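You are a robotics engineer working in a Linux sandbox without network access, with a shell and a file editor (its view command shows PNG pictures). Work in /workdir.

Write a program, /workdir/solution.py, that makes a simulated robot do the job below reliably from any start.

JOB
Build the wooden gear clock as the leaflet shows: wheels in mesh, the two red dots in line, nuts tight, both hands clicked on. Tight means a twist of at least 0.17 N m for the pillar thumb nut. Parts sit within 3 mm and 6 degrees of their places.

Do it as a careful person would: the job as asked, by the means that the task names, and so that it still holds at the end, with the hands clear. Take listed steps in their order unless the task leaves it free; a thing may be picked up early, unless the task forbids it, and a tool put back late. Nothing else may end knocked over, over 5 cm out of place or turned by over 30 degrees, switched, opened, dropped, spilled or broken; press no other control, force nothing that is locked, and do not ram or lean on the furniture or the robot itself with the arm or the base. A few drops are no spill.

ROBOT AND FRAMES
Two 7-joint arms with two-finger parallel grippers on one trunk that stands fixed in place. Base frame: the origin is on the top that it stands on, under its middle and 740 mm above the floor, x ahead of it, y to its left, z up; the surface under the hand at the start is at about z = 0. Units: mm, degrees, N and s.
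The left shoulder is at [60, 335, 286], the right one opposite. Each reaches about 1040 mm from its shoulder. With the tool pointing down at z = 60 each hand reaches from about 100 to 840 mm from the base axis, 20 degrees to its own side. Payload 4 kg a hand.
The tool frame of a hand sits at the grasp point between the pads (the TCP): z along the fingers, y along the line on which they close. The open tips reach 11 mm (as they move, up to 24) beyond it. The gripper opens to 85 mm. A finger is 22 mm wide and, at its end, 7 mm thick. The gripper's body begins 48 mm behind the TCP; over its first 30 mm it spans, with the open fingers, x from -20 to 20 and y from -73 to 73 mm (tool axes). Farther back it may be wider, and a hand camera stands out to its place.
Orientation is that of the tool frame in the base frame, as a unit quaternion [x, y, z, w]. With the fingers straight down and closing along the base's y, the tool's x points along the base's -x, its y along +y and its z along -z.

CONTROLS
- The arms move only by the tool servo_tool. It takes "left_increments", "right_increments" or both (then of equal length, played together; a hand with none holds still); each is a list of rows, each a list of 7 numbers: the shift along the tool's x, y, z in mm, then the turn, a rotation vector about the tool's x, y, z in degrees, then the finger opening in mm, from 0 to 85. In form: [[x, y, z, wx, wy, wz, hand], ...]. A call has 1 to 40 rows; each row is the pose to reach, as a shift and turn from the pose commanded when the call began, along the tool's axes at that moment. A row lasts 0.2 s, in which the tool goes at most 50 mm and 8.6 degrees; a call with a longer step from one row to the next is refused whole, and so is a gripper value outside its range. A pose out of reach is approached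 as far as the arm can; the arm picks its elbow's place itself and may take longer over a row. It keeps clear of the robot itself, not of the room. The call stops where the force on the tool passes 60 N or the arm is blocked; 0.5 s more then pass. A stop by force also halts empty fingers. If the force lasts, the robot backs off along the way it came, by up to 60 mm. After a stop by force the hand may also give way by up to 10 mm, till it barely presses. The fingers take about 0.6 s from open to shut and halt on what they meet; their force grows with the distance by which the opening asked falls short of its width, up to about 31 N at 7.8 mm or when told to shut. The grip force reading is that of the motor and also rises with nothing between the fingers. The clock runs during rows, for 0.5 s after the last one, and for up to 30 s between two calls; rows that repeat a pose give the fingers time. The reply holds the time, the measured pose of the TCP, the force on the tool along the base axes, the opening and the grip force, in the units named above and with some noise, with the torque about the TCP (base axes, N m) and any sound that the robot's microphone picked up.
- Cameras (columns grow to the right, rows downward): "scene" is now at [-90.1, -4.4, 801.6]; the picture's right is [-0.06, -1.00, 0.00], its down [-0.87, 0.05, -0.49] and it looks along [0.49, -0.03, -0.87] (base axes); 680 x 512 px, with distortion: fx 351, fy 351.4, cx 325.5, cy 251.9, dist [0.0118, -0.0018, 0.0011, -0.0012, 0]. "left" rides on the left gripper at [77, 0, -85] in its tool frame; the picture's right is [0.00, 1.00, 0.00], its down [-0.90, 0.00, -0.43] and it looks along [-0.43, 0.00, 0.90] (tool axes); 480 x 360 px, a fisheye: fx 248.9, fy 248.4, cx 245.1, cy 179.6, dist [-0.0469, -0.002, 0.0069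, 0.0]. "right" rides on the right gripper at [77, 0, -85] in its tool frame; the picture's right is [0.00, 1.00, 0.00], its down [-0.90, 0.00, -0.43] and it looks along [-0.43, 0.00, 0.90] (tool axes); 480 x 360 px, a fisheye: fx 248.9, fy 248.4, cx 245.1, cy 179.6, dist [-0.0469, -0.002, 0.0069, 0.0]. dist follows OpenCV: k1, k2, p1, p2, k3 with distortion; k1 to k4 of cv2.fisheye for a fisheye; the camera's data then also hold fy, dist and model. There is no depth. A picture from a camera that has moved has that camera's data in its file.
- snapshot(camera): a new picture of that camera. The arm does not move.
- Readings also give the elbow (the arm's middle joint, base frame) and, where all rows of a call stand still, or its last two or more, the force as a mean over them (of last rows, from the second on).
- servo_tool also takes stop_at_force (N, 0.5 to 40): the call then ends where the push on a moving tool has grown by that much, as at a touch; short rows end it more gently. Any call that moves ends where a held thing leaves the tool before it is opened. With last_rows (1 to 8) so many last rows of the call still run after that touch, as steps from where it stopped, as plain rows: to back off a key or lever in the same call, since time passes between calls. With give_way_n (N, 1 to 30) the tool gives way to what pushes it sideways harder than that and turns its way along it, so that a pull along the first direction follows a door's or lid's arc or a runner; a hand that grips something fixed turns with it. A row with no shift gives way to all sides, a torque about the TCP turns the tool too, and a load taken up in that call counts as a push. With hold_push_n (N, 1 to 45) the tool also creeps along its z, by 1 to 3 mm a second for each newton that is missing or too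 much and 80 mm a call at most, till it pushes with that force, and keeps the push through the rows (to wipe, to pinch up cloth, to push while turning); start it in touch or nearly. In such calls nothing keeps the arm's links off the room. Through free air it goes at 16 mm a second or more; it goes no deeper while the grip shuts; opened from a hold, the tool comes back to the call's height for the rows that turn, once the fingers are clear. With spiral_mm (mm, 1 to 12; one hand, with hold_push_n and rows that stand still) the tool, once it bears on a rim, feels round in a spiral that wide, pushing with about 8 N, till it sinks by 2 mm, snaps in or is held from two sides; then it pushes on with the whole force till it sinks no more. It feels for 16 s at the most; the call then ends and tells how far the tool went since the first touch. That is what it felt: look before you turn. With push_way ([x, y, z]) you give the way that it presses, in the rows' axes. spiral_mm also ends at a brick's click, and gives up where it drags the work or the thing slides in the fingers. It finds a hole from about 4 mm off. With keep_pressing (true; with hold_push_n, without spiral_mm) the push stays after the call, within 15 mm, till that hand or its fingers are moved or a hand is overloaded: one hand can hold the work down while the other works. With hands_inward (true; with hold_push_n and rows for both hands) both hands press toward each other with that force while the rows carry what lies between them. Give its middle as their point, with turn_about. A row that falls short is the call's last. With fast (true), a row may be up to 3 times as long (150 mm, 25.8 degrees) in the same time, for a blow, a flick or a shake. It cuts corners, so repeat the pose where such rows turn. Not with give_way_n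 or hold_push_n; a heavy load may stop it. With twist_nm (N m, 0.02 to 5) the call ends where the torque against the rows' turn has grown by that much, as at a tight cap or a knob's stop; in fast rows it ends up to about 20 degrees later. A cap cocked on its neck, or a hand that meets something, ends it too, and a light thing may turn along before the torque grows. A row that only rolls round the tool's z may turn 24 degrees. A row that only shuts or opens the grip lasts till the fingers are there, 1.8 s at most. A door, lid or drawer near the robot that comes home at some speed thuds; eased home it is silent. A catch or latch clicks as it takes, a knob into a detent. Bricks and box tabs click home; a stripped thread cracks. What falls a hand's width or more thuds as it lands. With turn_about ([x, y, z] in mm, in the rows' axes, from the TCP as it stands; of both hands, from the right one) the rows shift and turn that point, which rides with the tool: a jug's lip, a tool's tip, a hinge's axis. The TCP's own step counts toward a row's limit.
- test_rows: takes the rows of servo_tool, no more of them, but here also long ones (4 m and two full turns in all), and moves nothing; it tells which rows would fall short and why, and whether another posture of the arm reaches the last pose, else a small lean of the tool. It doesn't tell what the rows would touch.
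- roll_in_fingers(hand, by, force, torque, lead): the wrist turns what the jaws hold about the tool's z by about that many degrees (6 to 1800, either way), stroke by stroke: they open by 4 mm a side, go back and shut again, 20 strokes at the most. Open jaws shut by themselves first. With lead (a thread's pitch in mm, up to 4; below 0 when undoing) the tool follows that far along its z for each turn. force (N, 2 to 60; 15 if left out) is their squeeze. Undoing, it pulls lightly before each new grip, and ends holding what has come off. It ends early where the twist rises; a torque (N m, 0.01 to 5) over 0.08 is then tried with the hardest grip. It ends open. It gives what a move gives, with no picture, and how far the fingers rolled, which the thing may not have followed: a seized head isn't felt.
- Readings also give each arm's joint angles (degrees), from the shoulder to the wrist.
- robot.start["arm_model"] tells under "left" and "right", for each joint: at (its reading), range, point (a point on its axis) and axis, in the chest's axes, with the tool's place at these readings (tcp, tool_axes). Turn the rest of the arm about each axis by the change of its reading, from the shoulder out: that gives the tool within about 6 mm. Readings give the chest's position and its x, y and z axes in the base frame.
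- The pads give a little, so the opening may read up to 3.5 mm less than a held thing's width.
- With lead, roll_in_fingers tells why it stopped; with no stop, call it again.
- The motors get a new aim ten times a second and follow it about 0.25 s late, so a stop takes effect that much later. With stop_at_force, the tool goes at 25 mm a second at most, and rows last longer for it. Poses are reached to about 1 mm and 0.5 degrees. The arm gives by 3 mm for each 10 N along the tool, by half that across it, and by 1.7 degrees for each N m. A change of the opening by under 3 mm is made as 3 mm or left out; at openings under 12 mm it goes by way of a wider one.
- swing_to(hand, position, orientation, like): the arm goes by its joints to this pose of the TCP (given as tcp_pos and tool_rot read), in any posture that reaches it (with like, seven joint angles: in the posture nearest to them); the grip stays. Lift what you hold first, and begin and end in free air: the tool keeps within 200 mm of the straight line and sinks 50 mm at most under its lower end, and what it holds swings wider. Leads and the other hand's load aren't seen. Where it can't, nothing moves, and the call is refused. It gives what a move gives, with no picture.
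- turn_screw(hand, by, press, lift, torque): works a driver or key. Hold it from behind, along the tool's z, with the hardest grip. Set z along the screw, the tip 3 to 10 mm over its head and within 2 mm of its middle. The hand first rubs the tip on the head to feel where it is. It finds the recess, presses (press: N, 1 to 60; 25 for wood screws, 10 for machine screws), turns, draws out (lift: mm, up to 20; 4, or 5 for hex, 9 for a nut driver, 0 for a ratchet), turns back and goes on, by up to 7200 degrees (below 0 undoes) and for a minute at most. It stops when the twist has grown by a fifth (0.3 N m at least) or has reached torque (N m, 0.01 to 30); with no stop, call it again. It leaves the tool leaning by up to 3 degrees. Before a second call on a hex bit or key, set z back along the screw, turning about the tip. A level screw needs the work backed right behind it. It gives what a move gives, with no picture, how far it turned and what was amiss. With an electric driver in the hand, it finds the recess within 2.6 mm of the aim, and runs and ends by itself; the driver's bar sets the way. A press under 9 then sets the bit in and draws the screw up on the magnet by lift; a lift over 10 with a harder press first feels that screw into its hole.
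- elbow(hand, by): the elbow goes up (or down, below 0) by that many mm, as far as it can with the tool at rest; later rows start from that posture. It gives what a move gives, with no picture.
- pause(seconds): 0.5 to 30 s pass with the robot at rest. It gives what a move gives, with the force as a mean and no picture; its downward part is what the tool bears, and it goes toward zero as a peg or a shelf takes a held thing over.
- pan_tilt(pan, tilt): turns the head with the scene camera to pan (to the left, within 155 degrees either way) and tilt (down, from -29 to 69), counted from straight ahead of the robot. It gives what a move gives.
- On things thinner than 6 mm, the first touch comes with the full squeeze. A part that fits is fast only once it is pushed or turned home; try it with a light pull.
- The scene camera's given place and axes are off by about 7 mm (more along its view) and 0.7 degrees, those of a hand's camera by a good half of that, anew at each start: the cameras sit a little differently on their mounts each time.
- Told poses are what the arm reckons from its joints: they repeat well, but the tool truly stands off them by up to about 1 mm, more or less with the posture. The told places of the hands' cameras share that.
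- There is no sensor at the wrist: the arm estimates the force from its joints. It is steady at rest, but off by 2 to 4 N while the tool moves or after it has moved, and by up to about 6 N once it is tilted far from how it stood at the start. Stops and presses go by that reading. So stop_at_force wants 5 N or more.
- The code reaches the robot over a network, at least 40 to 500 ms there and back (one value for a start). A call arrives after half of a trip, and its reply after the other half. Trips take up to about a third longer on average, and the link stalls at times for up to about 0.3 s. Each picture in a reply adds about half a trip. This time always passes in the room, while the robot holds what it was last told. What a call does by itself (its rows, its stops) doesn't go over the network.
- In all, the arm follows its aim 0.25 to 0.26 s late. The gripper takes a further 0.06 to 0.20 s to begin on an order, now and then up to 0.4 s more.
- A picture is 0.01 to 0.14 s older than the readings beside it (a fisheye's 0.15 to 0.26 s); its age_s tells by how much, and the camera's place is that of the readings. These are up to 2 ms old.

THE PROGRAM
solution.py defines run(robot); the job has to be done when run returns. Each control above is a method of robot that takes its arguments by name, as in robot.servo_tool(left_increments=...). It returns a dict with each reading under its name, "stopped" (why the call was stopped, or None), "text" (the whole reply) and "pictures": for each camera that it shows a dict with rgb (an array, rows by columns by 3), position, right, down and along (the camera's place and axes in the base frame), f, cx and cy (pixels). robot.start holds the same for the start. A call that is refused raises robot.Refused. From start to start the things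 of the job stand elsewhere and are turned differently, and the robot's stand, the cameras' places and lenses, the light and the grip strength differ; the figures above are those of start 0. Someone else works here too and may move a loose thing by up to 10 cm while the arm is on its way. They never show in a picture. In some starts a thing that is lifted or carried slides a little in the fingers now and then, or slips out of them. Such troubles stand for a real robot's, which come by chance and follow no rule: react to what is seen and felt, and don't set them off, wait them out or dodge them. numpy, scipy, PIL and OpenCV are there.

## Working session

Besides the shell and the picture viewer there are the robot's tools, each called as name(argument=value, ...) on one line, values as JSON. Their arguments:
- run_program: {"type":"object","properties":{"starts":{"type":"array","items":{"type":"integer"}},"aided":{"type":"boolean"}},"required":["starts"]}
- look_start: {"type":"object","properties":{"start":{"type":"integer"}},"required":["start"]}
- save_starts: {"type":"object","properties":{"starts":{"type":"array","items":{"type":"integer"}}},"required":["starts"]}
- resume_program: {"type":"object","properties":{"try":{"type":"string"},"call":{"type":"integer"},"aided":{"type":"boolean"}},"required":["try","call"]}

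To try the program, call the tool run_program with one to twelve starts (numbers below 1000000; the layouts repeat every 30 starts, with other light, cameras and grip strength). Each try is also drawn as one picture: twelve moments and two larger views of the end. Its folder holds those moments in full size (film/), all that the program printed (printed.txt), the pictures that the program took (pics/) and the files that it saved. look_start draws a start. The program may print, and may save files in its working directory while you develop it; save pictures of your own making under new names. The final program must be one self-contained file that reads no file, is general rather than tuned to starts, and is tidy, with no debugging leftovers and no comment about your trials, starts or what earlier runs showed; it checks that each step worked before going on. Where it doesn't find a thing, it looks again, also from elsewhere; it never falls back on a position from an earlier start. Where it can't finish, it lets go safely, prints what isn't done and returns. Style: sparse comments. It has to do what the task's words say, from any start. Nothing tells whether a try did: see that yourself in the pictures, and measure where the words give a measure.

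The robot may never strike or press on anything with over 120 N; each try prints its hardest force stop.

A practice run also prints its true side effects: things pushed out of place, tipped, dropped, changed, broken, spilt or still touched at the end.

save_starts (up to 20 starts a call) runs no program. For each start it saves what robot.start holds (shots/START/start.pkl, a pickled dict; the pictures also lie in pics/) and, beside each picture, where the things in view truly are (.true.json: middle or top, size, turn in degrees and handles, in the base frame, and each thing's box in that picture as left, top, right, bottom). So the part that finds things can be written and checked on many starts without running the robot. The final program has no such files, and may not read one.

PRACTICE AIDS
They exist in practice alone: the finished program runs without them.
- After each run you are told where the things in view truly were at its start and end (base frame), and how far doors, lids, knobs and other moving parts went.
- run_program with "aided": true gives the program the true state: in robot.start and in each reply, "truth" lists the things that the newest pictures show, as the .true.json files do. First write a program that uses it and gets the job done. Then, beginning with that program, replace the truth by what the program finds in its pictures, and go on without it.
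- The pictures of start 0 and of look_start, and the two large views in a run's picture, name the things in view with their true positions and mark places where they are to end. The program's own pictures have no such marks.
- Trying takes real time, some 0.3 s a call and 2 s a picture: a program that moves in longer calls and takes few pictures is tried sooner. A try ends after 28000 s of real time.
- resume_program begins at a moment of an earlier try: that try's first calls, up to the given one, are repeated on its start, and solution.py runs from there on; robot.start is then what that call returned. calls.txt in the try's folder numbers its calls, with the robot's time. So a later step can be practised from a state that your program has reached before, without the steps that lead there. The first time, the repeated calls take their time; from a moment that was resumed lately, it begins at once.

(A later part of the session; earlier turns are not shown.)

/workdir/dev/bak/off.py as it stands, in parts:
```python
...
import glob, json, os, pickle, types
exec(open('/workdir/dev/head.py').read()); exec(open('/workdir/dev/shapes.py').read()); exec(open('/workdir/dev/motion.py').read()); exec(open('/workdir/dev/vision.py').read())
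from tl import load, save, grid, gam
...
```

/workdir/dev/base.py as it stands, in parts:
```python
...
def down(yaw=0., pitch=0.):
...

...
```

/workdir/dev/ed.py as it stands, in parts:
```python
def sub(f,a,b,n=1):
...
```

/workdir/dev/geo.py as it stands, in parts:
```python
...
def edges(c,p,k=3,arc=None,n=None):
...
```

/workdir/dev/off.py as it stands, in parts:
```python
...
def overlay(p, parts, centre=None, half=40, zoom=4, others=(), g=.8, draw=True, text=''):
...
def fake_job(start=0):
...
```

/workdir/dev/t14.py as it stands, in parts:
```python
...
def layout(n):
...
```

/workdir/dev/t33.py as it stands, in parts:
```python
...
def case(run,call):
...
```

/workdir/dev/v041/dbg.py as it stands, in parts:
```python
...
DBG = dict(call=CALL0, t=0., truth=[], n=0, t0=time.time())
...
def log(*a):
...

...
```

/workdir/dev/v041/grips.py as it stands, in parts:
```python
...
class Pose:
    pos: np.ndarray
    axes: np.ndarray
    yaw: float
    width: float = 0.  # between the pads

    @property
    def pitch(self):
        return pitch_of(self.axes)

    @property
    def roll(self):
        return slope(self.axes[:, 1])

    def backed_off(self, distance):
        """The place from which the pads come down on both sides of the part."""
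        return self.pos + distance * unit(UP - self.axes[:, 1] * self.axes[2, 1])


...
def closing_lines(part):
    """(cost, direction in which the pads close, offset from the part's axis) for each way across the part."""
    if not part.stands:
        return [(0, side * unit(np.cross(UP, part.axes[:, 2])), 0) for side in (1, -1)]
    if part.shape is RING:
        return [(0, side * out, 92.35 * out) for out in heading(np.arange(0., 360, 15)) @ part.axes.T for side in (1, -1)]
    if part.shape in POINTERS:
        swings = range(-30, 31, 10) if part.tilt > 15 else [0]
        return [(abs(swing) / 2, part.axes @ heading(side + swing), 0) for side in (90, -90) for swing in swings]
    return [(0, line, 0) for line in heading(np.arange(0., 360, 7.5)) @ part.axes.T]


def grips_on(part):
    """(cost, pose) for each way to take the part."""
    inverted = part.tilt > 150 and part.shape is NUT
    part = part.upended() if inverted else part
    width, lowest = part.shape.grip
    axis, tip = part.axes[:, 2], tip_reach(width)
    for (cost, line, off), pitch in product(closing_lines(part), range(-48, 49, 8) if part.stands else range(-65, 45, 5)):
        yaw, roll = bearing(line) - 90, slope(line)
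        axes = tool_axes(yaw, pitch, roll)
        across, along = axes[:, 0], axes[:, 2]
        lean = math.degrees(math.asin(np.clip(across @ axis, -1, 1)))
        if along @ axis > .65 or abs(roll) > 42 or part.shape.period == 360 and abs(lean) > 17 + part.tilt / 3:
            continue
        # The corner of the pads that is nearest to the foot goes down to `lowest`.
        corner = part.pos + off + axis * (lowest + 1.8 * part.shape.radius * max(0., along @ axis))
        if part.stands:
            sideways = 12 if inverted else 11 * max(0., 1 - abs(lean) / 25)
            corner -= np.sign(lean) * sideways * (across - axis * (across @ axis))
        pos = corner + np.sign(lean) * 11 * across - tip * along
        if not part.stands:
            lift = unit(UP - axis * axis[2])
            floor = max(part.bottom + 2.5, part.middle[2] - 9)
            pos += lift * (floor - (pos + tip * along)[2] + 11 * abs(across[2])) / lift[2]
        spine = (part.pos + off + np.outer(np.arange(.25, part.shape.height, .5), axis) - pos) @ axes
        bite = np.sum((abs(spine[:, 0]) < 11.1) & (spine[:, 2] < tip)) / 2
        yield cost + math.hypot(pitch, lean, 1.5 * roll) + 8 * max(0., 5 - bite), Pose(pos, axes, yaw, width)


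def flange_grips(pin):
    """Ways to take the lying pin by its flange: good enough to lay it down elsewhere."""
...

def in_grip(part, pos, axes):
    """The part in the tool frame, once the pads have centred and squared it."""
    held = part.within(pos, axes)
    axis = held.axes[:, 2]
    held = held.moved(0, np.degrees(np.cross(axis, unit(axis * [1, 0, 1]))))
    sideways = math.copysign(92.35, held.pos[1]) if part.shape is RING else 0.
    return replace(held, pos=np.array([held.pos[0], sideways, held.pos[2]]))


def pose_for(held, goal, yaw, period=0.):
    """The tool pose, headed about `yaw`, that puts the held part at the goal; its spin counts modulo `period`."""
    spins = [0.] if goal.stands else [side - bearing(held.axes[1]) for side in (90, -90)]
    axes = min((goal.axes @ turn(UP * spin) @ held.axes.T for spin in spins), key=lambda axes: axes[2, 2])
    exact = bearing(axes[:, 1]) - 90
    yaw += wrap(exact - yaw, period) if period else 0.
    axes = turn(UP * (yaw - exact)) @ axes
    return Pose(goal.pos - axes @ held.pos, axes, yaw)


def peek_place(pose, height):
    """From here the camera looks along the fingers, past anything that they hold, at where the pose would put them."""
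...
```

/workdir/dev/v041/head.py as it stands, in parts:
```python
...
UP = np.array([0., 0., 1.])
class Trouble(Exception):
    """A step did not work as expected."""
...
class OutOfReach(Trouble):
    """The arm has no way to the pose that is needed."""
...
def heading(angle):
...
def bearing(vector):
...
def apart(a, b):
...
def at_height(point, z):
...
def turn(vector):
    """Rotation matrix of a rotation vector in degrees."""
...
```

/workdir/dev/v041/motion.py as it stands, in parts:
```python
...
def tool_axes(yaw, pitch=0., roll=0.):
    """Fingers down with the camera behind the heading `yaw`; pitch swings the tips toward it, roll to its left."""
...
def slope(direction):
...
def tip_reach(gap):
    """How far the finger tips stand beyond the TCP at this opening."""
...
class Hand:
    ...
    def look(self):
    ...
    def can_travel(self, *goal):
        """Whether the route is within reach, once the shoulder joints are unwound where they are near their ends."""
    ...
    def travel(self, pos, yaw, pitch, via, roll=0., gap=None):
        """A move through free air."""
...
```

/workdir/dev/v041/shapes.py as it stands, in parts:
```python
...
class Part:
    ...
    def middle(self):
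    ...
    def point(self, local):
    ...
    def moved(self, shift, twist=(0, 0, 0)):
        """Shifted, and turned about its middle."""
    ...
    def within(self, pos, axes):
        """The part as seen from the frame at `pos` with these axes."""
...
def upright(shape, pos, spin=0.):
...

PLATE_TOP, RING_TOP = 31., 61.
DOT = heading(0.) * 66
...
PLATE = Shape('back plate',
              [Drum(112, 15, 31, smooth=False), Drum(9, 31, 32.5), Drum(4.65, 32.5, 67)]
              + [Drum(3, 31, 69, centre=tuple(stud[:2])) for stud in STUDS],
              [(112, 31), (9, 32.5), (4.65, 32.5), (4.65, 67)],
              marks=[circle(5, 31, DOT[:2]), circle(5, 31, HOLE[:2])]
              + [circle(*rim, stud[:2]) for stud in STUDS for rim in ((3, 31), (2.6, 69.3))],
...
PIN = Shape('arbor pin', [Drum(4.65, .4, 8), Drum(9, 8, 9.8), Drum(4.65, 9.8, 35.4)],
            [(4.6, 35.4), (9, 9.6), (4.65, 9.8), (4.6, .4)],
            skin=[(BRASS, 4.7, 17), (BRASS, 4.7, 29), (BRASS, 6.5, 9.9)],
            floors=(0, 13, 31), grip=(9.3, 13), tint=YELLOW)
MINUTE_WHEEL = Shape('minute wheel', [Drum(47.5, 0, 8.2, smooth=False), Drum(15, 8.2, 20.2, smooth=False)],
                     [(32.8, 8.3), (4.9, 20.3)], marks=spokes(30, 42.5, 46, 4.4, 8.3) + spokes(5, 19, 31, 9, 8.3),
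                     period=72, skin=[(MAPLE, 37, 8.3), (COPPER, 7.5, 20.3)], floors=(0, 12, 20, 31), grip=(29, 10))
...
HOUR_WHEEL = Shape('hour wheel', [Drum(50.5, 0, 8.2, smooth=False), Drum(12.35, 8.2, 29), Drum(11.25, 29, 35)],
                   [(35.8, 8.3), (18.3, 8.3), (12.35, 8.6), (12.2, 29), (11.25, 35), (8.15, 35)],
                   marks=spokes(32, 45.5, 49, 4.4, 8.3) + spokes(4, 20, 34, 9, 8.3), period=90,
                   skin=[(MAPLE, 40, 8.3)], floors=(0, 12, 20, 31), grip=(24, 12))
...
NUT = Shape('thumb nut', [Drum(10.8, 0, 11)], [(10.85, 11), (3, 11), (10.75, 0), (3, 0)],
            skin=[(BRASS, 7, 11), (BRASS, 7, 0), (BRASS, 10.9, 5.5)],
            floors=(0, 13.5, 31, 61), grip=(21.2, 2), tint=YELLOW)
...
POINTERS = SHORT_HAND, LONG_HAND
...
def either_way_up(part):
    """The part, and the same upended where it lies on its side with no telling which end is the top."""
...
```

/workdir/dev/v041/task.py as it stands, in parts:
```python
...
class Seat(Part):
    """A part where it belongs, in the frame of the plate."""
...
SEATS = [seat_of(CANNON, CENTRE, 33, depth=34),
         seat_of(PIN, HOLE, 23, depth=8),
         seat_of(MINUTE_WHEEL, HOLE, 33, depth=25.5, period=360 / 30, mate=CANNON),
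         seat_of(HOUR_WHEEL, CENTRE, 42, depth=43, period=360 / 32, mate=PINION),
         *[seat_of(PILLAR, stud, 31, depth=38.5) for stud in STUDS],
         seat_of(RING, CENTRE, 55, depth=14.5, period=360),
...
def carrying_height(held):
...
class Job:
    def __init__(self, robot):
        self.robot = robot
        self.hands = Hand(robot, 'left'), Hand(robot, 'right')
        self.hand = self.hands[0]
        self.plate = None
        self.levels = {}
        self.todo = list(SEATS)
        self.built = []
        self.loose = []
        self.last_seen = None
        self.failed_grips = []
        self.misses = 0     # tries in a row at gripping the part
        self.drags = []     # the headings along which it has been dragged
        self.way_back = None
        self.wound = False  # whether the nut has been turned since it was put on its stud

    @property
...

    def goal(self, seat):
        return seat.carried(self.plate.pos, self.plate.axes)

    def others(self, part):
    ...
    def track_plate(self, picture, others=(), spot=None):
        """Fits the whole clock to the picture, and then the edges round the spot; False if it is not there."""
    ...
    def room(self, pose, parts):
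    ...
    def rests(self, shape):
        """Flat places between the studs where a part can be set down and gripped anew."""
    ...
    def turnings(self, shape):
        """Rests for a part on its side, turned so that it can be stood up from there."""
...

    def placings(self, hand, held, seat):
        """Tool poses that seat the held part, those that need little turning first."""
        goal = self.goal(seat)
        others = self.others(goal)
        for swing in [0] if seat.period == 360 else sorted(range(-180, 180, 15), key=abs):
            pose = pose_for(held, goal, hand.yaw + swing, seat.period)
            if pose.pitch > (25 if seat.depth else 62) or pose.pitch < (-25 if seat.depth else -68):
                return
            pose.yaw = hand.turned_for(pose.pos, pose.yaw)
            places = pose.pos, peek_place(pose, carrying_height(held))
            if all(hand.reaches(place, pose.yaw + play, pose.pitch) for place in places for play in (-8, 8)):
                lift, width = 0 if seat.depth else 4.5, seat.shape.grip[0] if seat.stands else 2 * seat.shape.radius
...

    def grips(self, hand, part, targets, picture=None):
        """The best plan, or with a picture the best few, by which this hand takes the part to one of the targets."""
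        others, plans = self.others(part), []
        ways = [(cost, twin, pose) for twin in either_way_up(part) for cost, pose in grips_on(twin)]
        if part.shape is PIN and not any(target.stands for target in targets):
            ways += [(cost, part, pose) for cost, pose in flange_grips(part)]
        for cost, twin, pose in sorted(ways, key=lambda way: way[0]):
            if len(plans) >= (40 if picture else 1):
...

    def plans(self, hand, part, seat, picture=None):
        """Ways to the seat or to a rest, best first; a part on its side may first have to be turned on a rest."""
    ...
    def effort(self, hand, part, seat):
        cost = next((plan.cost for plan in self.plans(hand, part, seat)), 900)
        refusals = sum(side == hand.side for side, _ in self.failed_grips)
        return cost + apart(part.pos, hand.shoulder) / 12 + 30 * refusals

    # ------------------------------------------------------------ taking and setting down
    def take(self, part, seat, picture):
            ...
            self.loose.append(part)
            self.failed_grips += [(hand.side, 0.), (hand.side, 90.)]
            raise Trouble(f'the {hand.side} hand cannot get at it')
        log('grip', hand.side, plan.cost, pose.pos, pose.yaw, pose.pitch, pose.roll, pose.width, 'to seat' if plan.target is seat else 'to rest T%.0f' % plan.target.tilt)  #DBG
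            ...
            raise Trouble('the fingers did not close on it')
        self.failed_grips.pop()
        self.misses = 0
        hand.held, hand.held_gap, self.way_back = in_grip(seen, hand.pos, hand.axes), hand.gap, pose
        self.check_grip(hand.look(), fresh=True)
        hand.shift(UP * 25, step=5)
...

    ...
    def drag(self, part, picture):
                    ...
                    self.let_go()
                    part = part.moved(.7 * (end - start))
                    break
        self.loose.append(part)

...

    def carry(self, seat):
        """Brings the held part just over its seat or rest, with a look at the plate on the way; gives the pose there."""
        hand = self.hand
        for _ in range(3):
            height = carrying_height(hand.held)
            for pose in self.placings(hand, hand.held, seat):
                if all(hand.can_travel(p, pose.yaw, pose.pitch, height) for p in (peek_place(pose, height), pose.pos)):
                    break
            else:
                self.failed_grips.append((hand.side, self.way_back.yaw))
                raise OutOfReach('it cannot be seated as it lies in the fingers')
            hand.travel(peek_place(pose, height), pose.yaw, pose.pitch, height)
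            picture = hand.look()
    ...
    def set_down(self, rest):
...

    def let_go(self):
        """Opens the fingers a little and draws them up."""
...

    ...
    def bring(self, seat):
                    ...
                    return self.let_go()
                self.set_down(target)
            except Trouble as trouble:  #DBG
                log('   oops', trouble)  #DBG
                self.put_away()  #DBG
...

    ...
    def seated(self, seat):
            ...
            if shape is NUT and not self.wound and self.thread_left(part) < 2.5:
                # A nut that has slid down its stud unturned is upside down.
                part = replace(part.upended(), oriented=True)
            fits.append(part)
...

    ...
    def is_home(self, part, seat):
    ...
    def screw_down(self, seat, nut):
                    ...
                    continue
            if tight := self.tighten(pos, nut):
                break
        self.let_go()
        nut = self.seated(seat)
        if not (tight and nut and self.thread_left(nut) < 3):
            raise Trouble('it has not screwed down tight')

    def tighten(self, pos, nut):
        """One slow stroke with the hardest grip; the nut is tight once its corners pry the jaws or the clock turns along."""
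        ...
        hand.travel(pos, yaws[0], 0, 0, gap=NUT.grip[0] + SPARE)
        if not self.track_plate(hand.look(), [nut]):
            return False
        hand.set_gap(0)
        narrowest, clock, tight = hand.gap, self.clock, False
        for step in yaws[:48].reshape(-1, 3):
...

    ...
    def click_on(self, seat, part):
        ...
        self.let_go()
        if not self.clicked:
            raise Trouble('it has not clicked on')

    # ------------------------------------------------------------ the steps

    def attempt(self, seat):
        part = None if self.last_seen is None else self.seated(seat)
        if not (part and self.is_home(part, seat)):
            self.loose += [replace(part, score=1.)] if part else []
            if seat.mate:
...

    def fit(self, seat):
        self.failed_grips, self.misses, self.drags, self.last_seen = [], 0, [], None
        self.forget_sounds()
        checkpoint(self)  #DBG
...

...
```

View /workdir/v/a.png

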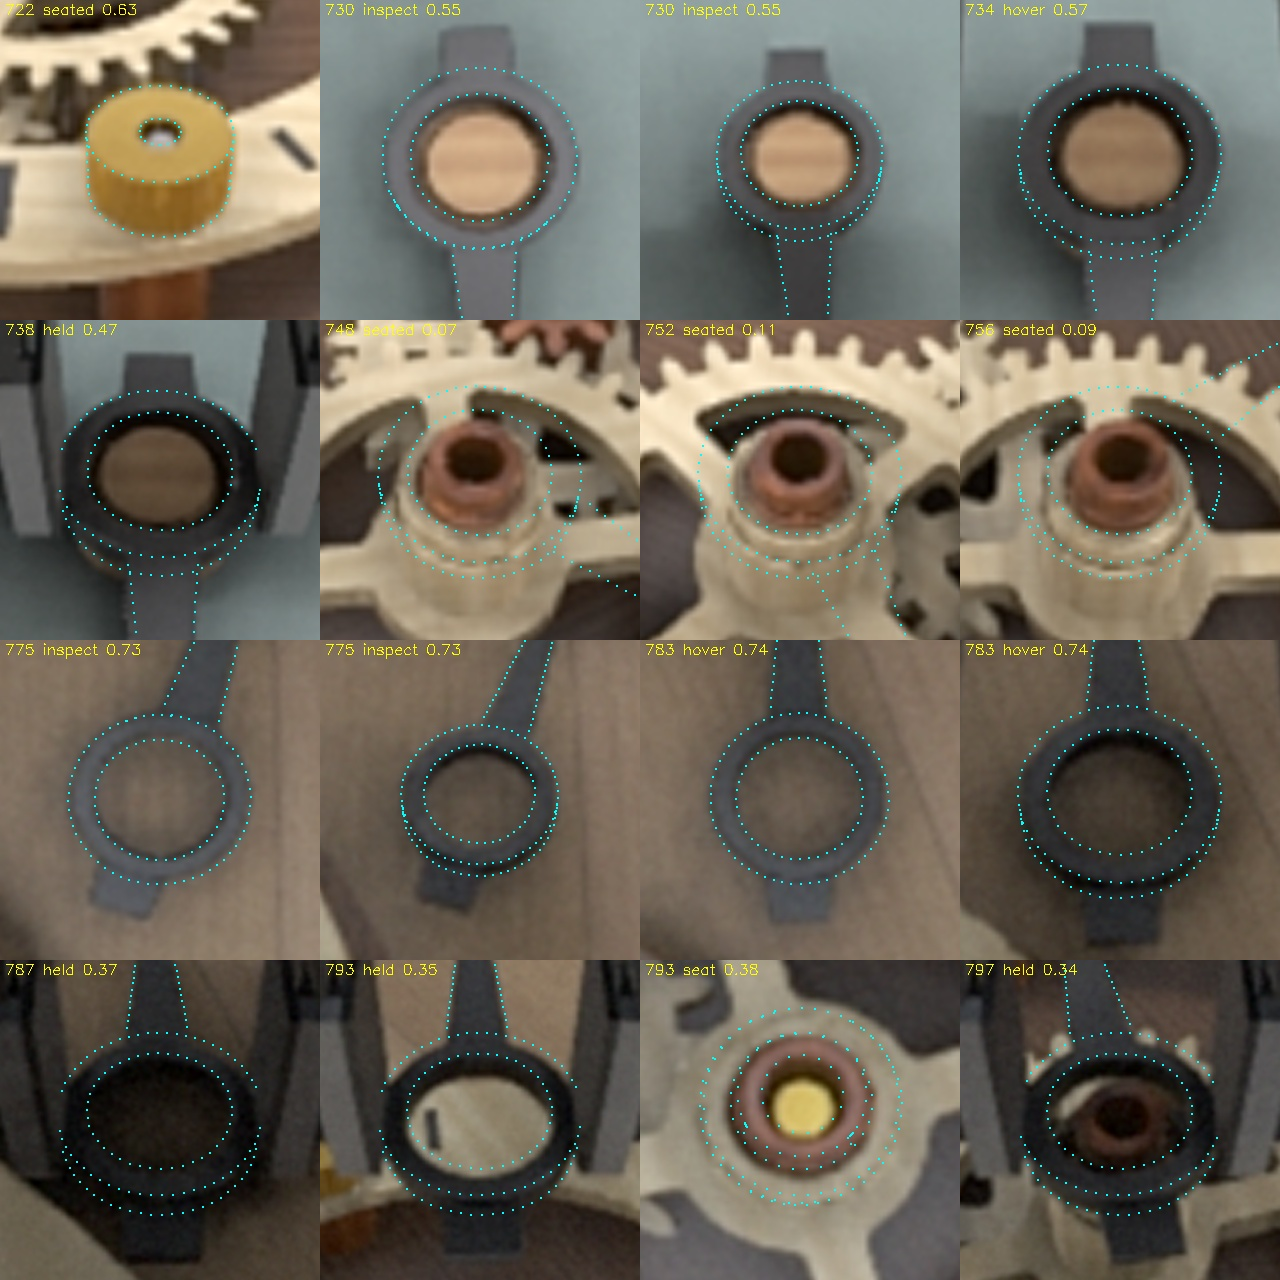

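View /workdir/v/b.png

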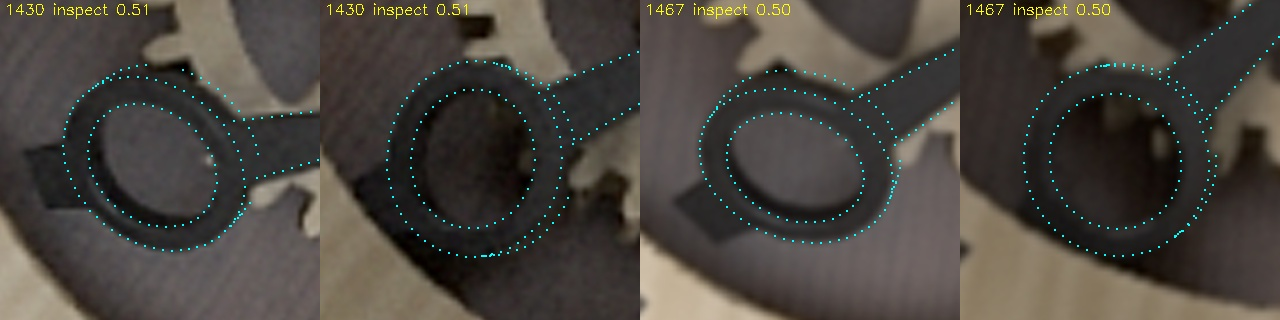

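```bash
cd /workdir/runs; ls 041_start175 041_start175/film | head -40; grep -A18 -E "^--- (4|25|10) " /workdir/layouts.txt | cut -c1-130 | head -70
```

```text
041_start175:
calls.txt
cases.pkl
film
film.png
log.txt
pics
printed.txt
shown.pkl
solution.py
states.txt

041_start175/film:
00_0s.png
01_53s.png
02_100s.png
03_163s.png
04_313s.png
05_484s.png
06_777s.png
07_1023s.png
08_1315s.png
09_1558s.png
10_1916s.png
11_2326s.png
--- 4 [458.0, -40.6, 364.4] [419.4, -466.1, 269.1] [-16.1, 65.3] [0.0, -0.1, 286.0]
    walnut back plate [269.0, -46.0, 35.0] [224.0, 224.0, 70.0] -96.0 0 [0.0, 70.0]
    brass arbor pin [268.0, 116.0, 19.0] [18.0, 18.0, 36.0] -56.0 99 [6.0, 33.0]
    cannon pinion [344.0, 141.0, 44.0] [35.0, 34.0, 52.0] -90.0 0 [18.0, 70.0]
    minute wheel [231.0, 250.0, 30.0] [95.0, 95.0, 20.0] -90.0 0 [20.0, 40.0]
    hour wheel [353.0, 251.0, 38.0] [101.0, 101.0, 35.0] -90.0 0 [20.0, 55.0]
    chapter ring [336.0, -323.0, 23.0] [210.0, 210.0, 6.0] -90.0 0 [20.0, 26.0]
    ring pillar [180.0, -224.0, 27.0] [17.0, 17.0, 24.0] -90.0 0 [15.0, 39.0]
    ring pillar [181.0, -304.0, 27.0] [17.0, 17.0, 24.0] -90.0 0 [15.0, 39.0]
    ring pillar [182.0, -384.0, 27.0] [17.0, 17.0, 24.0] -90.0 0 [15.0, 39.0]
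    pillar thumb nut [181.0, -264.0, 21.0] [22.0, 22.0, 11.0] -90.0 0 [15.0, 26.0]
    pillar thumb nut [181.0, -344.0, 21.0] [22.0, 22.0, 11.0] -90.0 0 [15.0, 26.0]
    pillar thumb nut [179.0, -482.0, 6.0] [22.0, 22.0, 11.0] -108.0 0 [0.0, 11.0]
    short black pointer [321.0, -297.0, 23.0] [31.0, 82.0, 6.0] -90.0 0 [20.0, 26.0]
    long black pointer [338.0, -349.0, 23.0] [21.0, 106.0, 6.0] -90.0 0 [20.0, 26.0]
    gear clock leaflet [568.0, -62.0, 133.0] [420.0, 193.0, 265.0] -92.0 0 [0.0, 265.0]
    chapter ring board [296.0, -323.0, 12.0] [240.0, 290.0, 24.0] -90.0 0 [0.0, 24.0]
--- 5 [459.4, -22.6, 365.9] [210.7, -634.7, 318.5] [-6.3, 58.7] [0.2, -0.0, 285.8]
    walnut back plate [315.0, -58.0, 35.0] [224.0, 224.0, 70.0] -1.0 0 [0.0, 70.0]
--
--- 10 [448.0, 104.5, 299.0] [478.2, -350.5, 278.1] [-13.2, 67.2] [-0.1, -0.0, 285.9]
    walnut back plate [333.0, -10.0, 35.0] [224.0, 224.0, 70.0] -90.0 0 [0.0, 70.0]
    brass arbor pin [337.0, 157.0, 30.0] [18.0, 18.0, 36.0] -4.0 0 [12.0, 48.0]
    cannon pinion [393.0, 180.0, 44.0] [35.0, 34.0, 52.0] -90.0 0 [18.0, 70.0]
    minute wheel [281.0, 290.0, 30.0] [95.0, 95.0, 20.0] -90.0 0 [20.0, 40.0]
    hour wheel [403.0, 290.0, 38.0] [101.0, 101.0, 35.0] -90.0 0 [20.0, 55.0]
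    chapter ring [403.0, -275.0, 23.0] [210.0, 210.0, 6.0] -90.0 0 [20.0, 26.0]
    ring pillar [248.0, -175.0, 27.0] [17.0, 17.0, 24.0] -90.0 0 [15.0, 39.0]
    ring pillar [248.0, -255.0, 27.0] [17.0, 17.0, 24.0] -90.0 0 [15.0, 39.0]
    ring pillar [248.0, -335.0, 27.0] [17.0, 17.0, 24.0] -90.0 0 [15.0, 39.0]
    pillar thumb nut [248.0, -215.0, 21.0] [22.0, 22.0, 11.0] -90.0 0 [15.0, 26.0]
    pillar thumb nut [248.0, -295.0, 21.0] [22.0, 22.0, 11.0] -90.0 0 [15.0, 26.0]
    pillar thumb nut [169.0, -366.0, 6.0] [22.0, 22.0, 11.0] 123.0 0 [0.0, 11.0]
    short black pointer [388.0, -249.0, 23.0] [31.0, 82.0, 6.0] -90.0 0 [20.0, 26.0]
    long black pointer [404.0, -301.0, 23.0] [21.0, 106.0, 6.0] -90.0 0 [20.0, 26.0]
    gear clock leaflet [621.0, 36.0, 133.0] [420.0, 193.0, 265.0] -89.0 0 [0.0, 265.0]
    chapter ring board [363.0, -275.0, 12.0] [240.0, 290.0, 24.0] -90.0 0 [0.0, 24.0]
--- 11 [454.4, 298.3, 257.1] [426.7, -171.0, 260.0] [5.9, 62.0] [-0.1, -0.0, 285.8]
    walnut back plate [323.0, 82.0, 35.0] [224.0, 224.0, 70.0] -89.0 0 [0.0, 70.0]
--
--- 25 [454.4, -70.0, 365.5] [423.0, -553.0, 315.4] [-7.9, 62.4] [-0.1, 0.1, 286.0]
    walnut back plate [216.0, -90.0, 35.0] [224.0, 224.0, 70.0] 92.0 0 [0.0, 70.0]
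    brass arbor pin [227.0, 146.0, 30.0] [18.0, 18.0, 36.0] -23.0 0 [12.0, 48.0]
    cannon pinion [342.0, 106.0, 44.0] [35.0, 34.0, 52.0] -95.0 0 [18.0, 70.0]
    minute wheel [241.0, 226.0, 30.0] [95.0, 95.0, 20.0] -95.0 0 [20.0, 40.0]
    hour wheel [363.0, 215.0, 38.0] [101.0, 101.0, 35.0] -95.0 0 [20.0, 55.0]
    chapter ring [353.0, -375.0, 23.0] [210.0, 210.0, 6.0] -90.0 0 [20.0, 26.0]
    ring pillar [198.0, -275.0, 27.0] [17.0, 17.0, 24.0] -90.0 0 [15.0, 39.0]
    ring pillar [198.0, -355.0, 27.0] [17.0, 17.0, 24.0] -90.0 0 [15.0, 39.0]
    ring pillar [198.0, -435.0, 27.0] [17.0, 17.0, 24.0] -90.0 0 [15.0, 39.0]
    pillar thumb nut [198.0, -315.0, 21.0] [22.0, 22.0, 11.0] -90.0 0 [15.0, 26.0]
    pillar thumb nut [198.0, -395.0, 21.0] [22.0, 22.0, 11.0] -90.0 0 [15.0, 26.0]
    pillar thumb nut [146.0, -440.0, 6.0] [22.0, 22.0, 11.0] -36.0 0 [0.0, 11.0]
    short black pointer [338.0, -349.0, 23.0] [31.0, 82.0, 6.0] -90.0 0 [20.0, 26.0]
    long black pointer [354.0, -401.0, 23.0] [21.0, 106.0, 6.0] -90.0 0 [20.0, 26.0]
    gear clock leaflet [572.0, -140.0, 133.0] [420.0, 193.0, 265.0] -91.0 0 [0.0, 265.0]
    chapter ring board [313.0, -375.0, 12.0] [240.0, 290.0, 24.0] -90.0 0 [0.0, 24.0]
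--- 26 [442.9, 122.6, 299.7] [374.1, -267.5, 344.9] [-5.3, 64.1] [0.1, -0.0, 285.8]
    walnut back plate [320.0, -2.0, 35.0] [224.0, 224.0, 70.0] -93.0 0 [0.0, 70.0]
```

View /workdir/runs/041_start175/film/09_1558s.png

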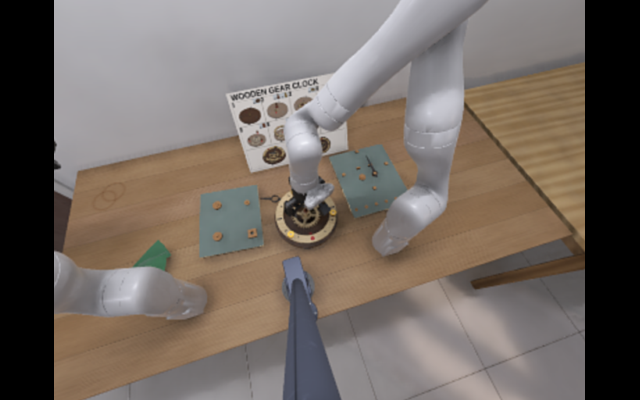

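```bash
cd /workdir/dev; cat ed.py; cat > e13.py <<'E'
from ed import *
# hand choice
sub('task.py', """        self.failed_grips = []
        self.misses = 0     # tries in a row at gripping the part
        self.drags = []     # the headings along which it has been dragged
        self.way_back = None
        self.wound = False  # whether the nut has been turned since it was put on its stud
""", """        self.origins = {}    # where each kind of part was first taken from
        self.way_back = None
        self.failed_grips = []
        self.barred = []     # the hands that have found no way to the part where it lies
        self.misses = 0      # tries in a row at gripping it
        self.drags = []      # the headings along which it has been dragged
        self.vain_presses = 0
        self.wound = False   # whether the nut has been turned since it was put on its stud
""")
sub('task.py', """        refusals = sum(side == hand.side for side, _ in self.failed_grips)
        return cost + apart(part.pos, hand.shoulder) / 12 + 30 * refusals
""", """        cost += 30 * sum(side == hand.side for side, _ in self.failed_grips) + 1000 * self.barred.count(hand)
        cost += 300 * any(apart(part.pos, other.shoulder) < 125 for other in self.hands if other is not hand)
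        return cost + apart(part.pos, hand.shoulder) / 12
""")
sub('task.py', """            self.failed_grips += [(hand.side, 0.), (hand.side, 90.)]
""", """            self.barred.append(hand)
""")
sub('task.py', """        self.failed_grips.pop()
        self.misses = 0
""", """        self.failed_grips.pop()
        self.misses, self.barred = 0, []
        self.origins.setdefault(part.shape, part.pos)
""")
sub('task.py', """                    part = part.moved(.7 * (end - start))
""", """                    part, self.barred = part.moved(.7 * (end - start)), []
""")
sub('task.py', """        self.failed_grips, self.misses, self.drags, self.last_seen = [], 0, [], None
""", """        self.failed_grips, self.barred, self.drags = [], [], []
        self.misses, self.vain_presses, self.last_seen = 0, 0, None
""")
# a nut that spins freely
sub('task.py', """            if tight := self.tighten(pos, nut):
                break
        self.let_go()
""", """            if tight := self.tighten(pos, nut):
                break
        else:
            self.wound = False
        self.let_go()
""")
sub('task.py', """                # A nut that has slid down its stud unturned is upside down.
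""", """                # A nut that has slid down its stud unturned, or never tightens there, is upside down.
""")
# pointers
sub('grips.py', '''def grips_on(part):
    """(cost, pose) for each way to take the part."""
''', '''def grips_on(part, steep=False):
    """(cost, pose) for each way to take the part; a ring or pointer is taken at a steep slant only if asked."""
''')
sub('grips.py', "part.shape.period == 360 and abs(lean) > 17 + part.tilt / 3:", "part.shape.period == 360 and not steep and abs(lean) > 17 + part.tilt / 3:")
sub('grips.py', '''def in_grip(''', '''def arm_grips(pointer):
    """Ways to take a pointer by its arm where its hub is hemmed in: good enough to lay it down elsewhere."""
    for out, side, pitch in product((32, 40), (1, -1), range(-48, 49, 8)):
        line, width = side * pointer.axes[:, 1], 7.
        axes = tool_axes(bearing(line) - 90, pitch, slope(line))
        lean = abs(axes[:, 0] @ pointer.axes[:, 2])
        if lean < .5 and abs(slope(line)) < 42:
            pos = pointer.point([out, 0, .7 + 11 * lean]) - tip_reach(width) * axes[:, 2]
            yield 30 + out + math.hypot(pitch, 120 * lean), Pose(pos, axes, bearing(line) - 90, width)


def in_grip(''')
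sub('grips.py', "spins = [0.] if goal.stands else", "spins = [0.] if goal.stands or goal.shape in POINTERS else")
sub('task.py', """        ways = [(cost, twin, pose) for twin in either_way_up(part) for cost, pose in grips_on(twin)]
        if part.shape is PIN and not any(target.stands for target in targets):
            ways += [(cost, part, pose) for cost, pose in flange_grips(part)]
""", """        laying = not targets[0].stands
        ways = [(cost, twin, pose) for twin in either_way_up(part) for cost, pose in grips_on(twin, laying)]
        if part.shape is PIN and laying:
            ways += [(cost, part, pose) for cost, pose in flange_grips(part)]
        if part.shape in POINTERS and not (laying or targets[0].depth):
            makeshifts = list(arm_grips(part))
            ways += [(cost, part, pose) for cost, pose in makeshifts]
            ways += [(cost + 30, part, replace(pose, pos=pose.pos + 1.3 * UP)) for cost, _, pose in ways]
""".replace("""            makeshifts = list(arm_grips(part))
            ways += [(cost, part, pose) for cost, pose in makeshifts]
""", """            ways += [(cost, part, pose) for cost, pose in arm_grips(part)]
"""))
sub('task.py', '''    def placings(self''', '''    def topplings(self, shape):
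        """Poses of a pointer on its tip, turned past upright, on the board that the wheels have left."""
        length = shape.edges[:, 0].max()
        spot = at_height(np.mean([self.origins[wheel] for wheel in (MINUTE_WHEEL, HOUR_WHEEL)], axis=0), BOARD_TOP)
        poses = []
        for way in range(0, 360, 30):
            axes = turn(UP * way) @ turn([0, 112, 0])
            poses.append(Seat(shape, spot - heading(way) * length / 2 - axes @ [length, 0, 3], axes, period=360))
        return [pose.within(self.plate.pos, self.plate.axes) for pose in poses]

    def placings(self''')
sub('task.py', """            if not part.stands:
                yield self.rests(part.shape)
                yield self.turnings(part.shape)
""", """            if self.upside_down:
                yield self.topplings(part.shape)
                yield self.rests(part.shape)
            elif not part.stands:
                yield self.rests(part.shape)
                yield self.turnings(part.shape)
""")
sub('task.py', '''    def goal(self, seat):''', '''    @property
    def upside_down(self):
        """A pointer looks the same from both sides, but clicks on only the right way up."""
        return self.vain_presses > 1

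    def goal(self, seat):''')
sub('task.py', '''    def carry(self, seat):
        """Brings the held part just over its seat or rest, with a look at the plate on the way; gives the pose there."""
        hand = self.hand
        for _ in range(3):
            height = carrying_height(hand.held)
            for pose in self.placings(hand, hand.held, seat):
                if all(hand.can_travel(p, pose.yaw, pose.pitch, height) for p in (peek_place(pose, height), pose.pos)):
                    break
            else:
                self.failed_grips.append((hand.side, self.way_back.yaw))
                raise OutOfReach('it cannot be seated as it lies in the fingers')
''', '''    def way_to(self, seat, height):
        """A tool pose that seats the held part, and to which the arm can travel at this height."""
        hand = self.hand
        for pose in self.placings(hand, hand.held, seat):
            if all(hand.can_travel(p, pose.yaw, pose.pitch, height) for p in (peek_place(pose, height), pose.pos)):
                return pose
        self.failed_grips.append((hand.side, self.way_back.yaw))
        raise OutOfReach('it cannot be seated as it lies in the fingers')

    def carry(self, seat):
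        """Brings the held part just over its seat or rest, with a look at the plate on the way; gives the pose there."""
        hand = self.hand
        for _ in range(3):
            height = carrying_height(hand.held)
            pose = self.way_to(seat, height)
''')
sub('task.py', '''    def let_go(self):''', '''    def topple(self, toppling):
        """Stands the pointer on its tip and lets it tip over onto its other face."""
        hand = self.hand
        height = carrying_height(hand.held) + toppling.shape.edges[:, 0].max()
        pose = self.way_to(toppling, height)
        hand.travel(pose.pos + 14 * UP, pose.yaw, pose.pitch, height)
        hand.line(pose.pos - 8 * UP, step=1.2, stop_at_force=5)
        log('toppling', hand.pos - pose.pos, hand.force, bool(hand.stopped), pose.yaw, pose.pitch)  #DBG
        self.vain_presses, self.last_seen = 0, self.goal(toppling).pos
        self.let_go()

    def let_go(self):''')
sub('task.py', """                self.set_down(target)
            except Trouble as trouble:  #DBG
""", """                if self.upside_down and not target.stands:
                    self.topple(target)
                else:
                    self.set_down(target)
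            except Trouble as trouble:  #DBG
""")
sub('task.py', """        if not self.clicked:
            raise Trouble('it has not clicked on')
""", """        if not self.clicked:
            self.vain_presses += 1
            raise Trouble('it has not clicked on')
""")
sub('task.py', "        if not (part and self.is_home(part, seat)):\n            self.loose", "        if self.upside_down or not (part and self.is_home(part, seat)):\n            self.loose")
sub('shapes.py', "PLATE_TOP, RING_TOP = 31., 61.", "BOARD_TOP, PLATE_TOP, RING_TOP = 12., 31., 61.")
E
python3 e13.py; cat > t43.py <<'E'
from t14 import *
for n in map(int,sys.argv[1:]):
    job=fake_job(n); L=layout(n); job.plate=L[0]; job.loose=[]
    job.origins={p.shape:p.pos for p in L}
    for drag in (0,-25):
      job.plate=upright(PLATE,L[0].pos,L[0].spin+drag)
      for k in (11,12):
        job.built=[upright(s.shape,at_height(s.pos,RING_TOP if s.shape is NUT else s.pos[2]),s.spin) for s in SEATS[:k]]
        seat=SEATS[k]; g=job.goal(seat); part=Part(g.shape,g.pos,g.axes,.6); job.vain_presses=2; row=[]; t=time.time()
        for h in job.hands:
            P=[p for p in [next(job.plans(h,part,seat),None)] if p]
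            row.append('%s %s'%(h.side[0],'none' if not P else 'c%.0f y%.0f p%.0f T%.0f'%(P[0].cost,P[0].pose.yaw,P[0].pose.pitch,P[0].target.tilt)))
        if all('T112' not in r for r in row):
            ok=[]
            for rest in job.rests(seat.shape):
                g=job.goal(rest); ok.append(any(job.grips(h,Part(g.shape,g.pos,g.axes,.6),job.topplings(g.shape)) for h in job.hands))
            row.append(str(ok))
        print(n,round(job.plate.spin),seat.shape.name,' | '.join(row),'%.1fs'%(time.time()-t))
E
ls /workdir/shots | tr '\n' ' '; timeout 550 python3 t43.py 0 1 4 5 10 13 17 25
```

```text
def sub(f,a,b,n=1):
    f='/workdir/dev/'+f; s=open(f).read(); assert s.count(a)>=1,(f,a); assert n==0 or s.count(a)==1,('many',f,a); open(f,'w').write(s.replace(a,b))
def between(f,a,b,new):
    f='/workdir/dev/'+f; s=open(f).read(); i=s.index(a); j=s.index(b,i) if b else len(s); open(f,'w').write(s[:i]+new+s[j:])
0 1 10 11 12 13 14 15 16 17 18 19 2 20 21 22 23 24 25 26 27 28 29 3 4 5 6 7 8 9 0 -4 short hand l c89 y51 p48 T112 | r c122 y-129 p0 T0 0.3s
0 -4 long hand l c126 y116 p0 T0 | r c94 y-64 p48 T112 0.4s
0 -29 short hand l c90 y26 p48 T112 | r c92 y26 p48 T112 0.4s
0 -29 long hand l c132 y271 p0 T0 | r c125 y-89 p0 T0 | [True, True, True, True] 1.5s
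1 -5 short hand l c89 y50 p48 T112 | r c122 y-130 p0 T0 0.3s
1 -5 long hand l c126 y115 p0 T0 | r c94 y-65 p48 T112 0.4s
1 -30 short hand l c90 y25 p48 T112 | r c125 y25 p0 T0 0.4s
1 -30 long hand l c100 y270 p48 T112 | r c93 y-90 p48 T112 0.5s
4 -6 short hand l c89 y49 p48 T112 | r c122 y-131 p0 T0 0.3s
4 -6 long hand l c126 y114 p0 T0 | r c94 y-66 p48 T112 0.4s
4 -31 short hand l c90 y24 p48 T112 | r c125 y24 p0 T0 0.4s
4 -31 long hand l c132 y269 p0 T0 | r c93 y-91 p48 T112 0.4s
5 89 short hand l c122 y144 p0 T0 | r c92 y-216 p48 T112 0.4s
5 89 long hand l c95 y29 p48 T112 | r c127 y-151 p0 T0 0.4s
5 64 short hand l c121 y119 p0 T0 | r c93 y-241 p48 T112 0.3s
5 64 long hand l c96 y4 p48 T112 | r c96 y4 p48 T112 0.5s
10 0 short hand l c88 y55 p48 T112 | r c121 y-125 p0 T0 0.3s
10 0 long hand l c126 y120 p0 T0 | r c94 y-60 p48 T112 0.4s
10 -25 short hand l c89 y30 p48 T112 | r c125 y30 p0 T0 0.3s
10 -25 long hand l c100 y275 p48 T112 | r c93 y-85 p48 T112 0.5s
13 0 short hand l c88 y55 p48 T112 | r c121 y-125 p0 T0 0.3s
13 0 long hand l c126 y120 p0 T0 | r c94 y-60 p48 T112 0.4s
13 -25 short hand l c89 y30 p48 T112 | r c125 y30 p0 T0 0.4s
13 -25 long hand l c125 y95 p0 T0 | r c93 y-85 p48 T112 0.5s
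17 87 short hand l c89 y142 p48 T112 | r c92 y-218 p48 T112 0.3s
17 87 long hand l c95 y27 p48 T112 | r c97 y27 p48 T112 0.5s
17 62 short hand l c88 y117 p48 T112 | r c93 y-243 p48 T112 0.3s
17 62 long hand l c129 y182 p0 T0 | r c96 y2 p48 T112 0.5s
25 -178 short hand l c93 y237 p48 T112 | r c88 y-123 p48 T112 0.3s
25 -178 long hand l c126 y122 p0 T0 | r c99 y-238 p48 T112 0.4s
25 157 short hand l c92 y212 p48 T112 | r c89 y-148 p48 T112 0.3s
25 157 long hand l c125 y97 p0 T0 | r c132 y-263 p0 T0 | [True, False, True, True] 1.3s
```

```bash
cd /workdir/dev; cat > e14.py <<'E'
from ed import *
sub('task.py', """        if not self.track_plate(hand.look(), [nut]):
            return False
""", """        if not self.track_plate(hand.look(), [nut]):
            self.let_go()
            raise Trouble('the clock is no longer where it was')
""")
E
python3 e14.py; cat > t44.py <<'E'
from t33 import *
for run,call,k in (('041_start154',1430,11),('041_start160',1337,11),('041_start168',1133,12),('030_start53',0,11),('031_start91',0,11),('041_start176',0,9)):
    r=Run(run)
    cs=[c for c in r.cases if c['tag']=='inspect']
    if not call:
        print(run,[(c['call'],c['part'].shape.name,c['part'].middle.round().tolist(),round(c['part'].tilt),round(c['part'].score,2)) for c in cs[::2]][-14:]); continue
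    call=max(c['call'] for c in cs if c['call']<=call)
    job,part,p=case(run,call)
    print(run,part.shape.name,part.middle,part.tilt)
    for h in job.hands:
        t=time.time()
        for P,_ in zip(job.plans(h,part,SEATS[k],p),range(4)):
            print('  ',h.side,'c%.0f y%.0f p%.0f r%.0f w%.0f'%(P.cost,P.pose.yaw,P.pose.pitch,P.pose.roll,P.pose.width),P.target is SEATS[k],'room %.1f'%job.room(P.pose,job.others(part)),'%.1fs'%(time.time()-t))
E
timeout 550 python3 t44.py 2>&1 | cut -c1-900
```

```text
041_start154 short hand [242.97 -95.57  45.28] 36.52666685630415
   left c113 y224 p-24 r-13 w7 False room 4.2 0.3s
   left c119 y44 p24 r13 w7 False room 4.2 0.3s
   left c120 y224 p-32 r-13 w7 False room 1.7 0.3s
   left c120 y224 p-16 r-13 w7 False room 6.5 0.3s
   right c134 y-136 p-8 r-13 w7 False room 7.0 0.0s
   right c151 y-136 p-8 r-13 w7 False room 1.9 0.0s
   right c164 y-136 p-8 r-13 w7 False room 7.0 0.0s
   right c181 y-136 p-8 r-13 w7 False room 1.9 0.0s
041_start160 short hand [287.47 -35.64  46.53] 40.56027211745154
   left c106 y206 p-32 r5 w7 False room 7.2 0.3s
   left c108 y206 p-40 r5 w7 False room 6.8 0.3s
   left c111 y206 p-24 r5 w7 False room 7.4 0.3s
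   left c117 y26 p32 r-5 w7 False room 7.2 0.3s
   right c109 y-154 p-24 r5 w7 False room 7.4 0.2s
   right c112 y-154 p-32 r5 w7 False room 7.2 0.2s
   right c119 y26 p32 r-5 w7 False room 7.2 0.2s
   right c120 y-154 p-16 r5 w7 False room 7.8 0.2s
041_start168 long hand [265.46 -16.57  53.32] 4.346343608916181
Traceback (most recent call last):
  File "/workdir/dev/t44.py", line 3, in <module>
    r=Run(run)
  File "/workdir/dev/off.py", line 36, in __init__
    n=next((n for n,x in enumerate(d) if x<4),int(np.argmin(d)))
                                                  ~~~~~~~~~^^^
ValueError: attempt to get argmin of an empty sequence
```

```bash
cd /workdir/dev; cat > t45.py <<'E'
from t33 import *
run=sys.argv[1]; call=int(sys.argv[2]); k=int(sys.argv[3])
r=Run(run); call=max(c['call'] for c in r.cases if c['tag']=='inspect' and c['call']<=call)
job,part,p=case(run,call)
print(part.shape.name,part.middle,part.tilt,part.spin,'local',part.within(job.plate.pos,job.plate.axes).pos, job.plate.pos,job.plate.spin)
O=job.others(part)
print('hub',[(round(ps.yaw),round(ps.pitch),round(job.room(ps,O),1)) for c,ps in sorted(grips_on(part),key=lambda g:-job.room(g[1],O))[:10]])
if part.shape in POINTERS: print('arm',[(round(c),round(ps.yaw),round(ps.pitch),round(job.room(ps,O),1)) for c,ps in arm_grips(part)])
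cv2.imwrite('/workdir/v/a.png',overlay(p,[part],half=120,zoom=3)[:,:,::-1])
E
python3 t45.py 041_start168 1133 12 | cut -c1-1200; cp ../v/a.png ../v/b.png;  awk '/== step 8/{f=1} f' ../runs/041_start176/log.txt | grep -E "== step|grip |inspected|TROUBLE|drag|ways|propped|DROP" | cut -c1-170 | sed 's/\[0\.[0-9. ]*\] ERR/ERR/' | head -22
```

```text
long hand [265.46 -16.57  53.32] 4.346343608916181 -140.5874456047091 local [-9.   58.72 50.23] [250.6  -73.96   0.1 ] -23.41657730756069
hub [(-141, 8, np.float64(-1.1)), (39, -8, np.float64(-1.1)), (-141, -16, np.float64(-1.6)), (39, 16, np.float64(-1.6)), (39, 8, np.float64(-1.7)), (-141, -8, np.float64(-1.7)), (-141, 0, np.float64(-2.6)), (39, 0, np.float64(-2.6))]
arm [(127, -141, -32, np.float64(-2.7)), (110, -141, -24, np.float64(-3.5)), (92, -141, -16, np.float64(-4.2)), (74, -141, -8, np.float64(-4.9)), (70, -141, 0, np.float64(-4.2)), (88, -141, 8, np.float64(-4.2)), (106, -141, 16, np.float64(-4.3)), (123, -141, 24, np.float64(-4.3)), (123, 39, -24, np.float64(-4.3)), (106, 39, -16, np.float64(-4.3)), (88, 39, -8, np.float64(-4.2)), (70, 39, 0, np.float64(-4.2)), (74, 39, 8, np.float64(-4.9)), (92, 39, 16, np.float64(-4.2)), (110, 39, 24, np.float64(-3.5)), (127, 39, 32, np.float64(-2.7)), (135, -141, -32, np.float64(-3.1)), (118, -141, -24, np.float64(-3.1)), (100, -141, -16, np.float64(-3.2)), (82, -141, -8, np.float64(-4.0)), (78, -141, 0, np.float64(-4.8)), (96, -141, 8, np.float64(-4.8)), (114, -141, 16, np.float64(-4.8)), (131, -141, 24, np.float64(-4.9)), (131, 39, -24, np.float64(-4.9)), (114, 39, -16, np.float64(-4.8)), (96, 39, -8, np.float64(-4.8)), (78, 39, 0, np.float64(-4.8)), (82, 39, 8, np.float64(-4.0)), (100, 39, 16, np.float64(-3.2)), (118, 39, 24, np.float64(-3.1)), (135, 39, 32, np.float64(-3.1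))]
537 748s == step 8 thumb nut real 1596
545 756s inspected right thumb nut [232.2 -219.8 16.2] 0.00 -0.03 0.77 ERR[0.20 -0.80 0.70] T0
546 756s grip right 24.0 [232.2 -220.0 44.1] -262.5 -16.0 0.00 21.2 to seat
564 773s    DROP thumb nut 2 [378.9 -45.3 127.5]
566 778s TROUBLE thumb nut it slipped out of the fingers
586 798s inspected right thumb nut [233.6 -299.4 17.2] 0.00 -0.04 0.77 ERR[-0.40 -0.40 1.70] T0
587 798s grip right 32.1 [233.5 -299.5 45.1] -315.0 -16.0 0.00 21.2 to seat
687 1084s == step 9 thumb nut real 2420
695 1093s inspected right thumb nut [245.0 -450.1 0.67] 0.00 -0.02 0.83 ERR[-0.00 -0.10 0.20] T0
696 1093s grip right 13.7 [244.9 -449.9 27.8] -75.0 -8.00 0.00 21.2 to seat
789 1357s == step 10 thumb nut real 3098
807 1381s inspected right thumb nut [361.8 -48.9 42.2] 90.8 -102.8 0.64 ERR[-0.40 0.30 1.10] T90
809 1386s TROUBLE thumb nut the right hand cannot get at it
831 1416s inspected left thumb nut [362.1 -47.8 41.1] 87.8 32.7 0.62 ERR[-0.10 1.40 0.30] T90
833 1420s TROUBLE thumb nut the left hand cannot get at it
855 1451s inspected right thumb nut [361.7 -48.9 42.3] 90.9 -171.8 0.63 ERR[-0.50 0.30 1.20] T90
855 1451s    ways [[60 29] [210 33] [30 58] [240 80]]
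856 1451s drag right 60 -120.0 [363.5 -43.7 72.7]
859 1460s dragged [0.33 0.14 2.51] [0.10 -2.60 4.80] None
869 1470s inspected right thumb nut [372.9 -30.8 42.6] 90.7 -36.6 0.67 ERR[-0.30 0.40 1.50] T90
871 1474s TROUBLE thumb nut the right hand cannot get at it
893 1511s inspected left thumb nut [373.3 -29.9 40.0] 88.3 14.6 0.62 ERR[0.20 1.20 -0.80] T90
```

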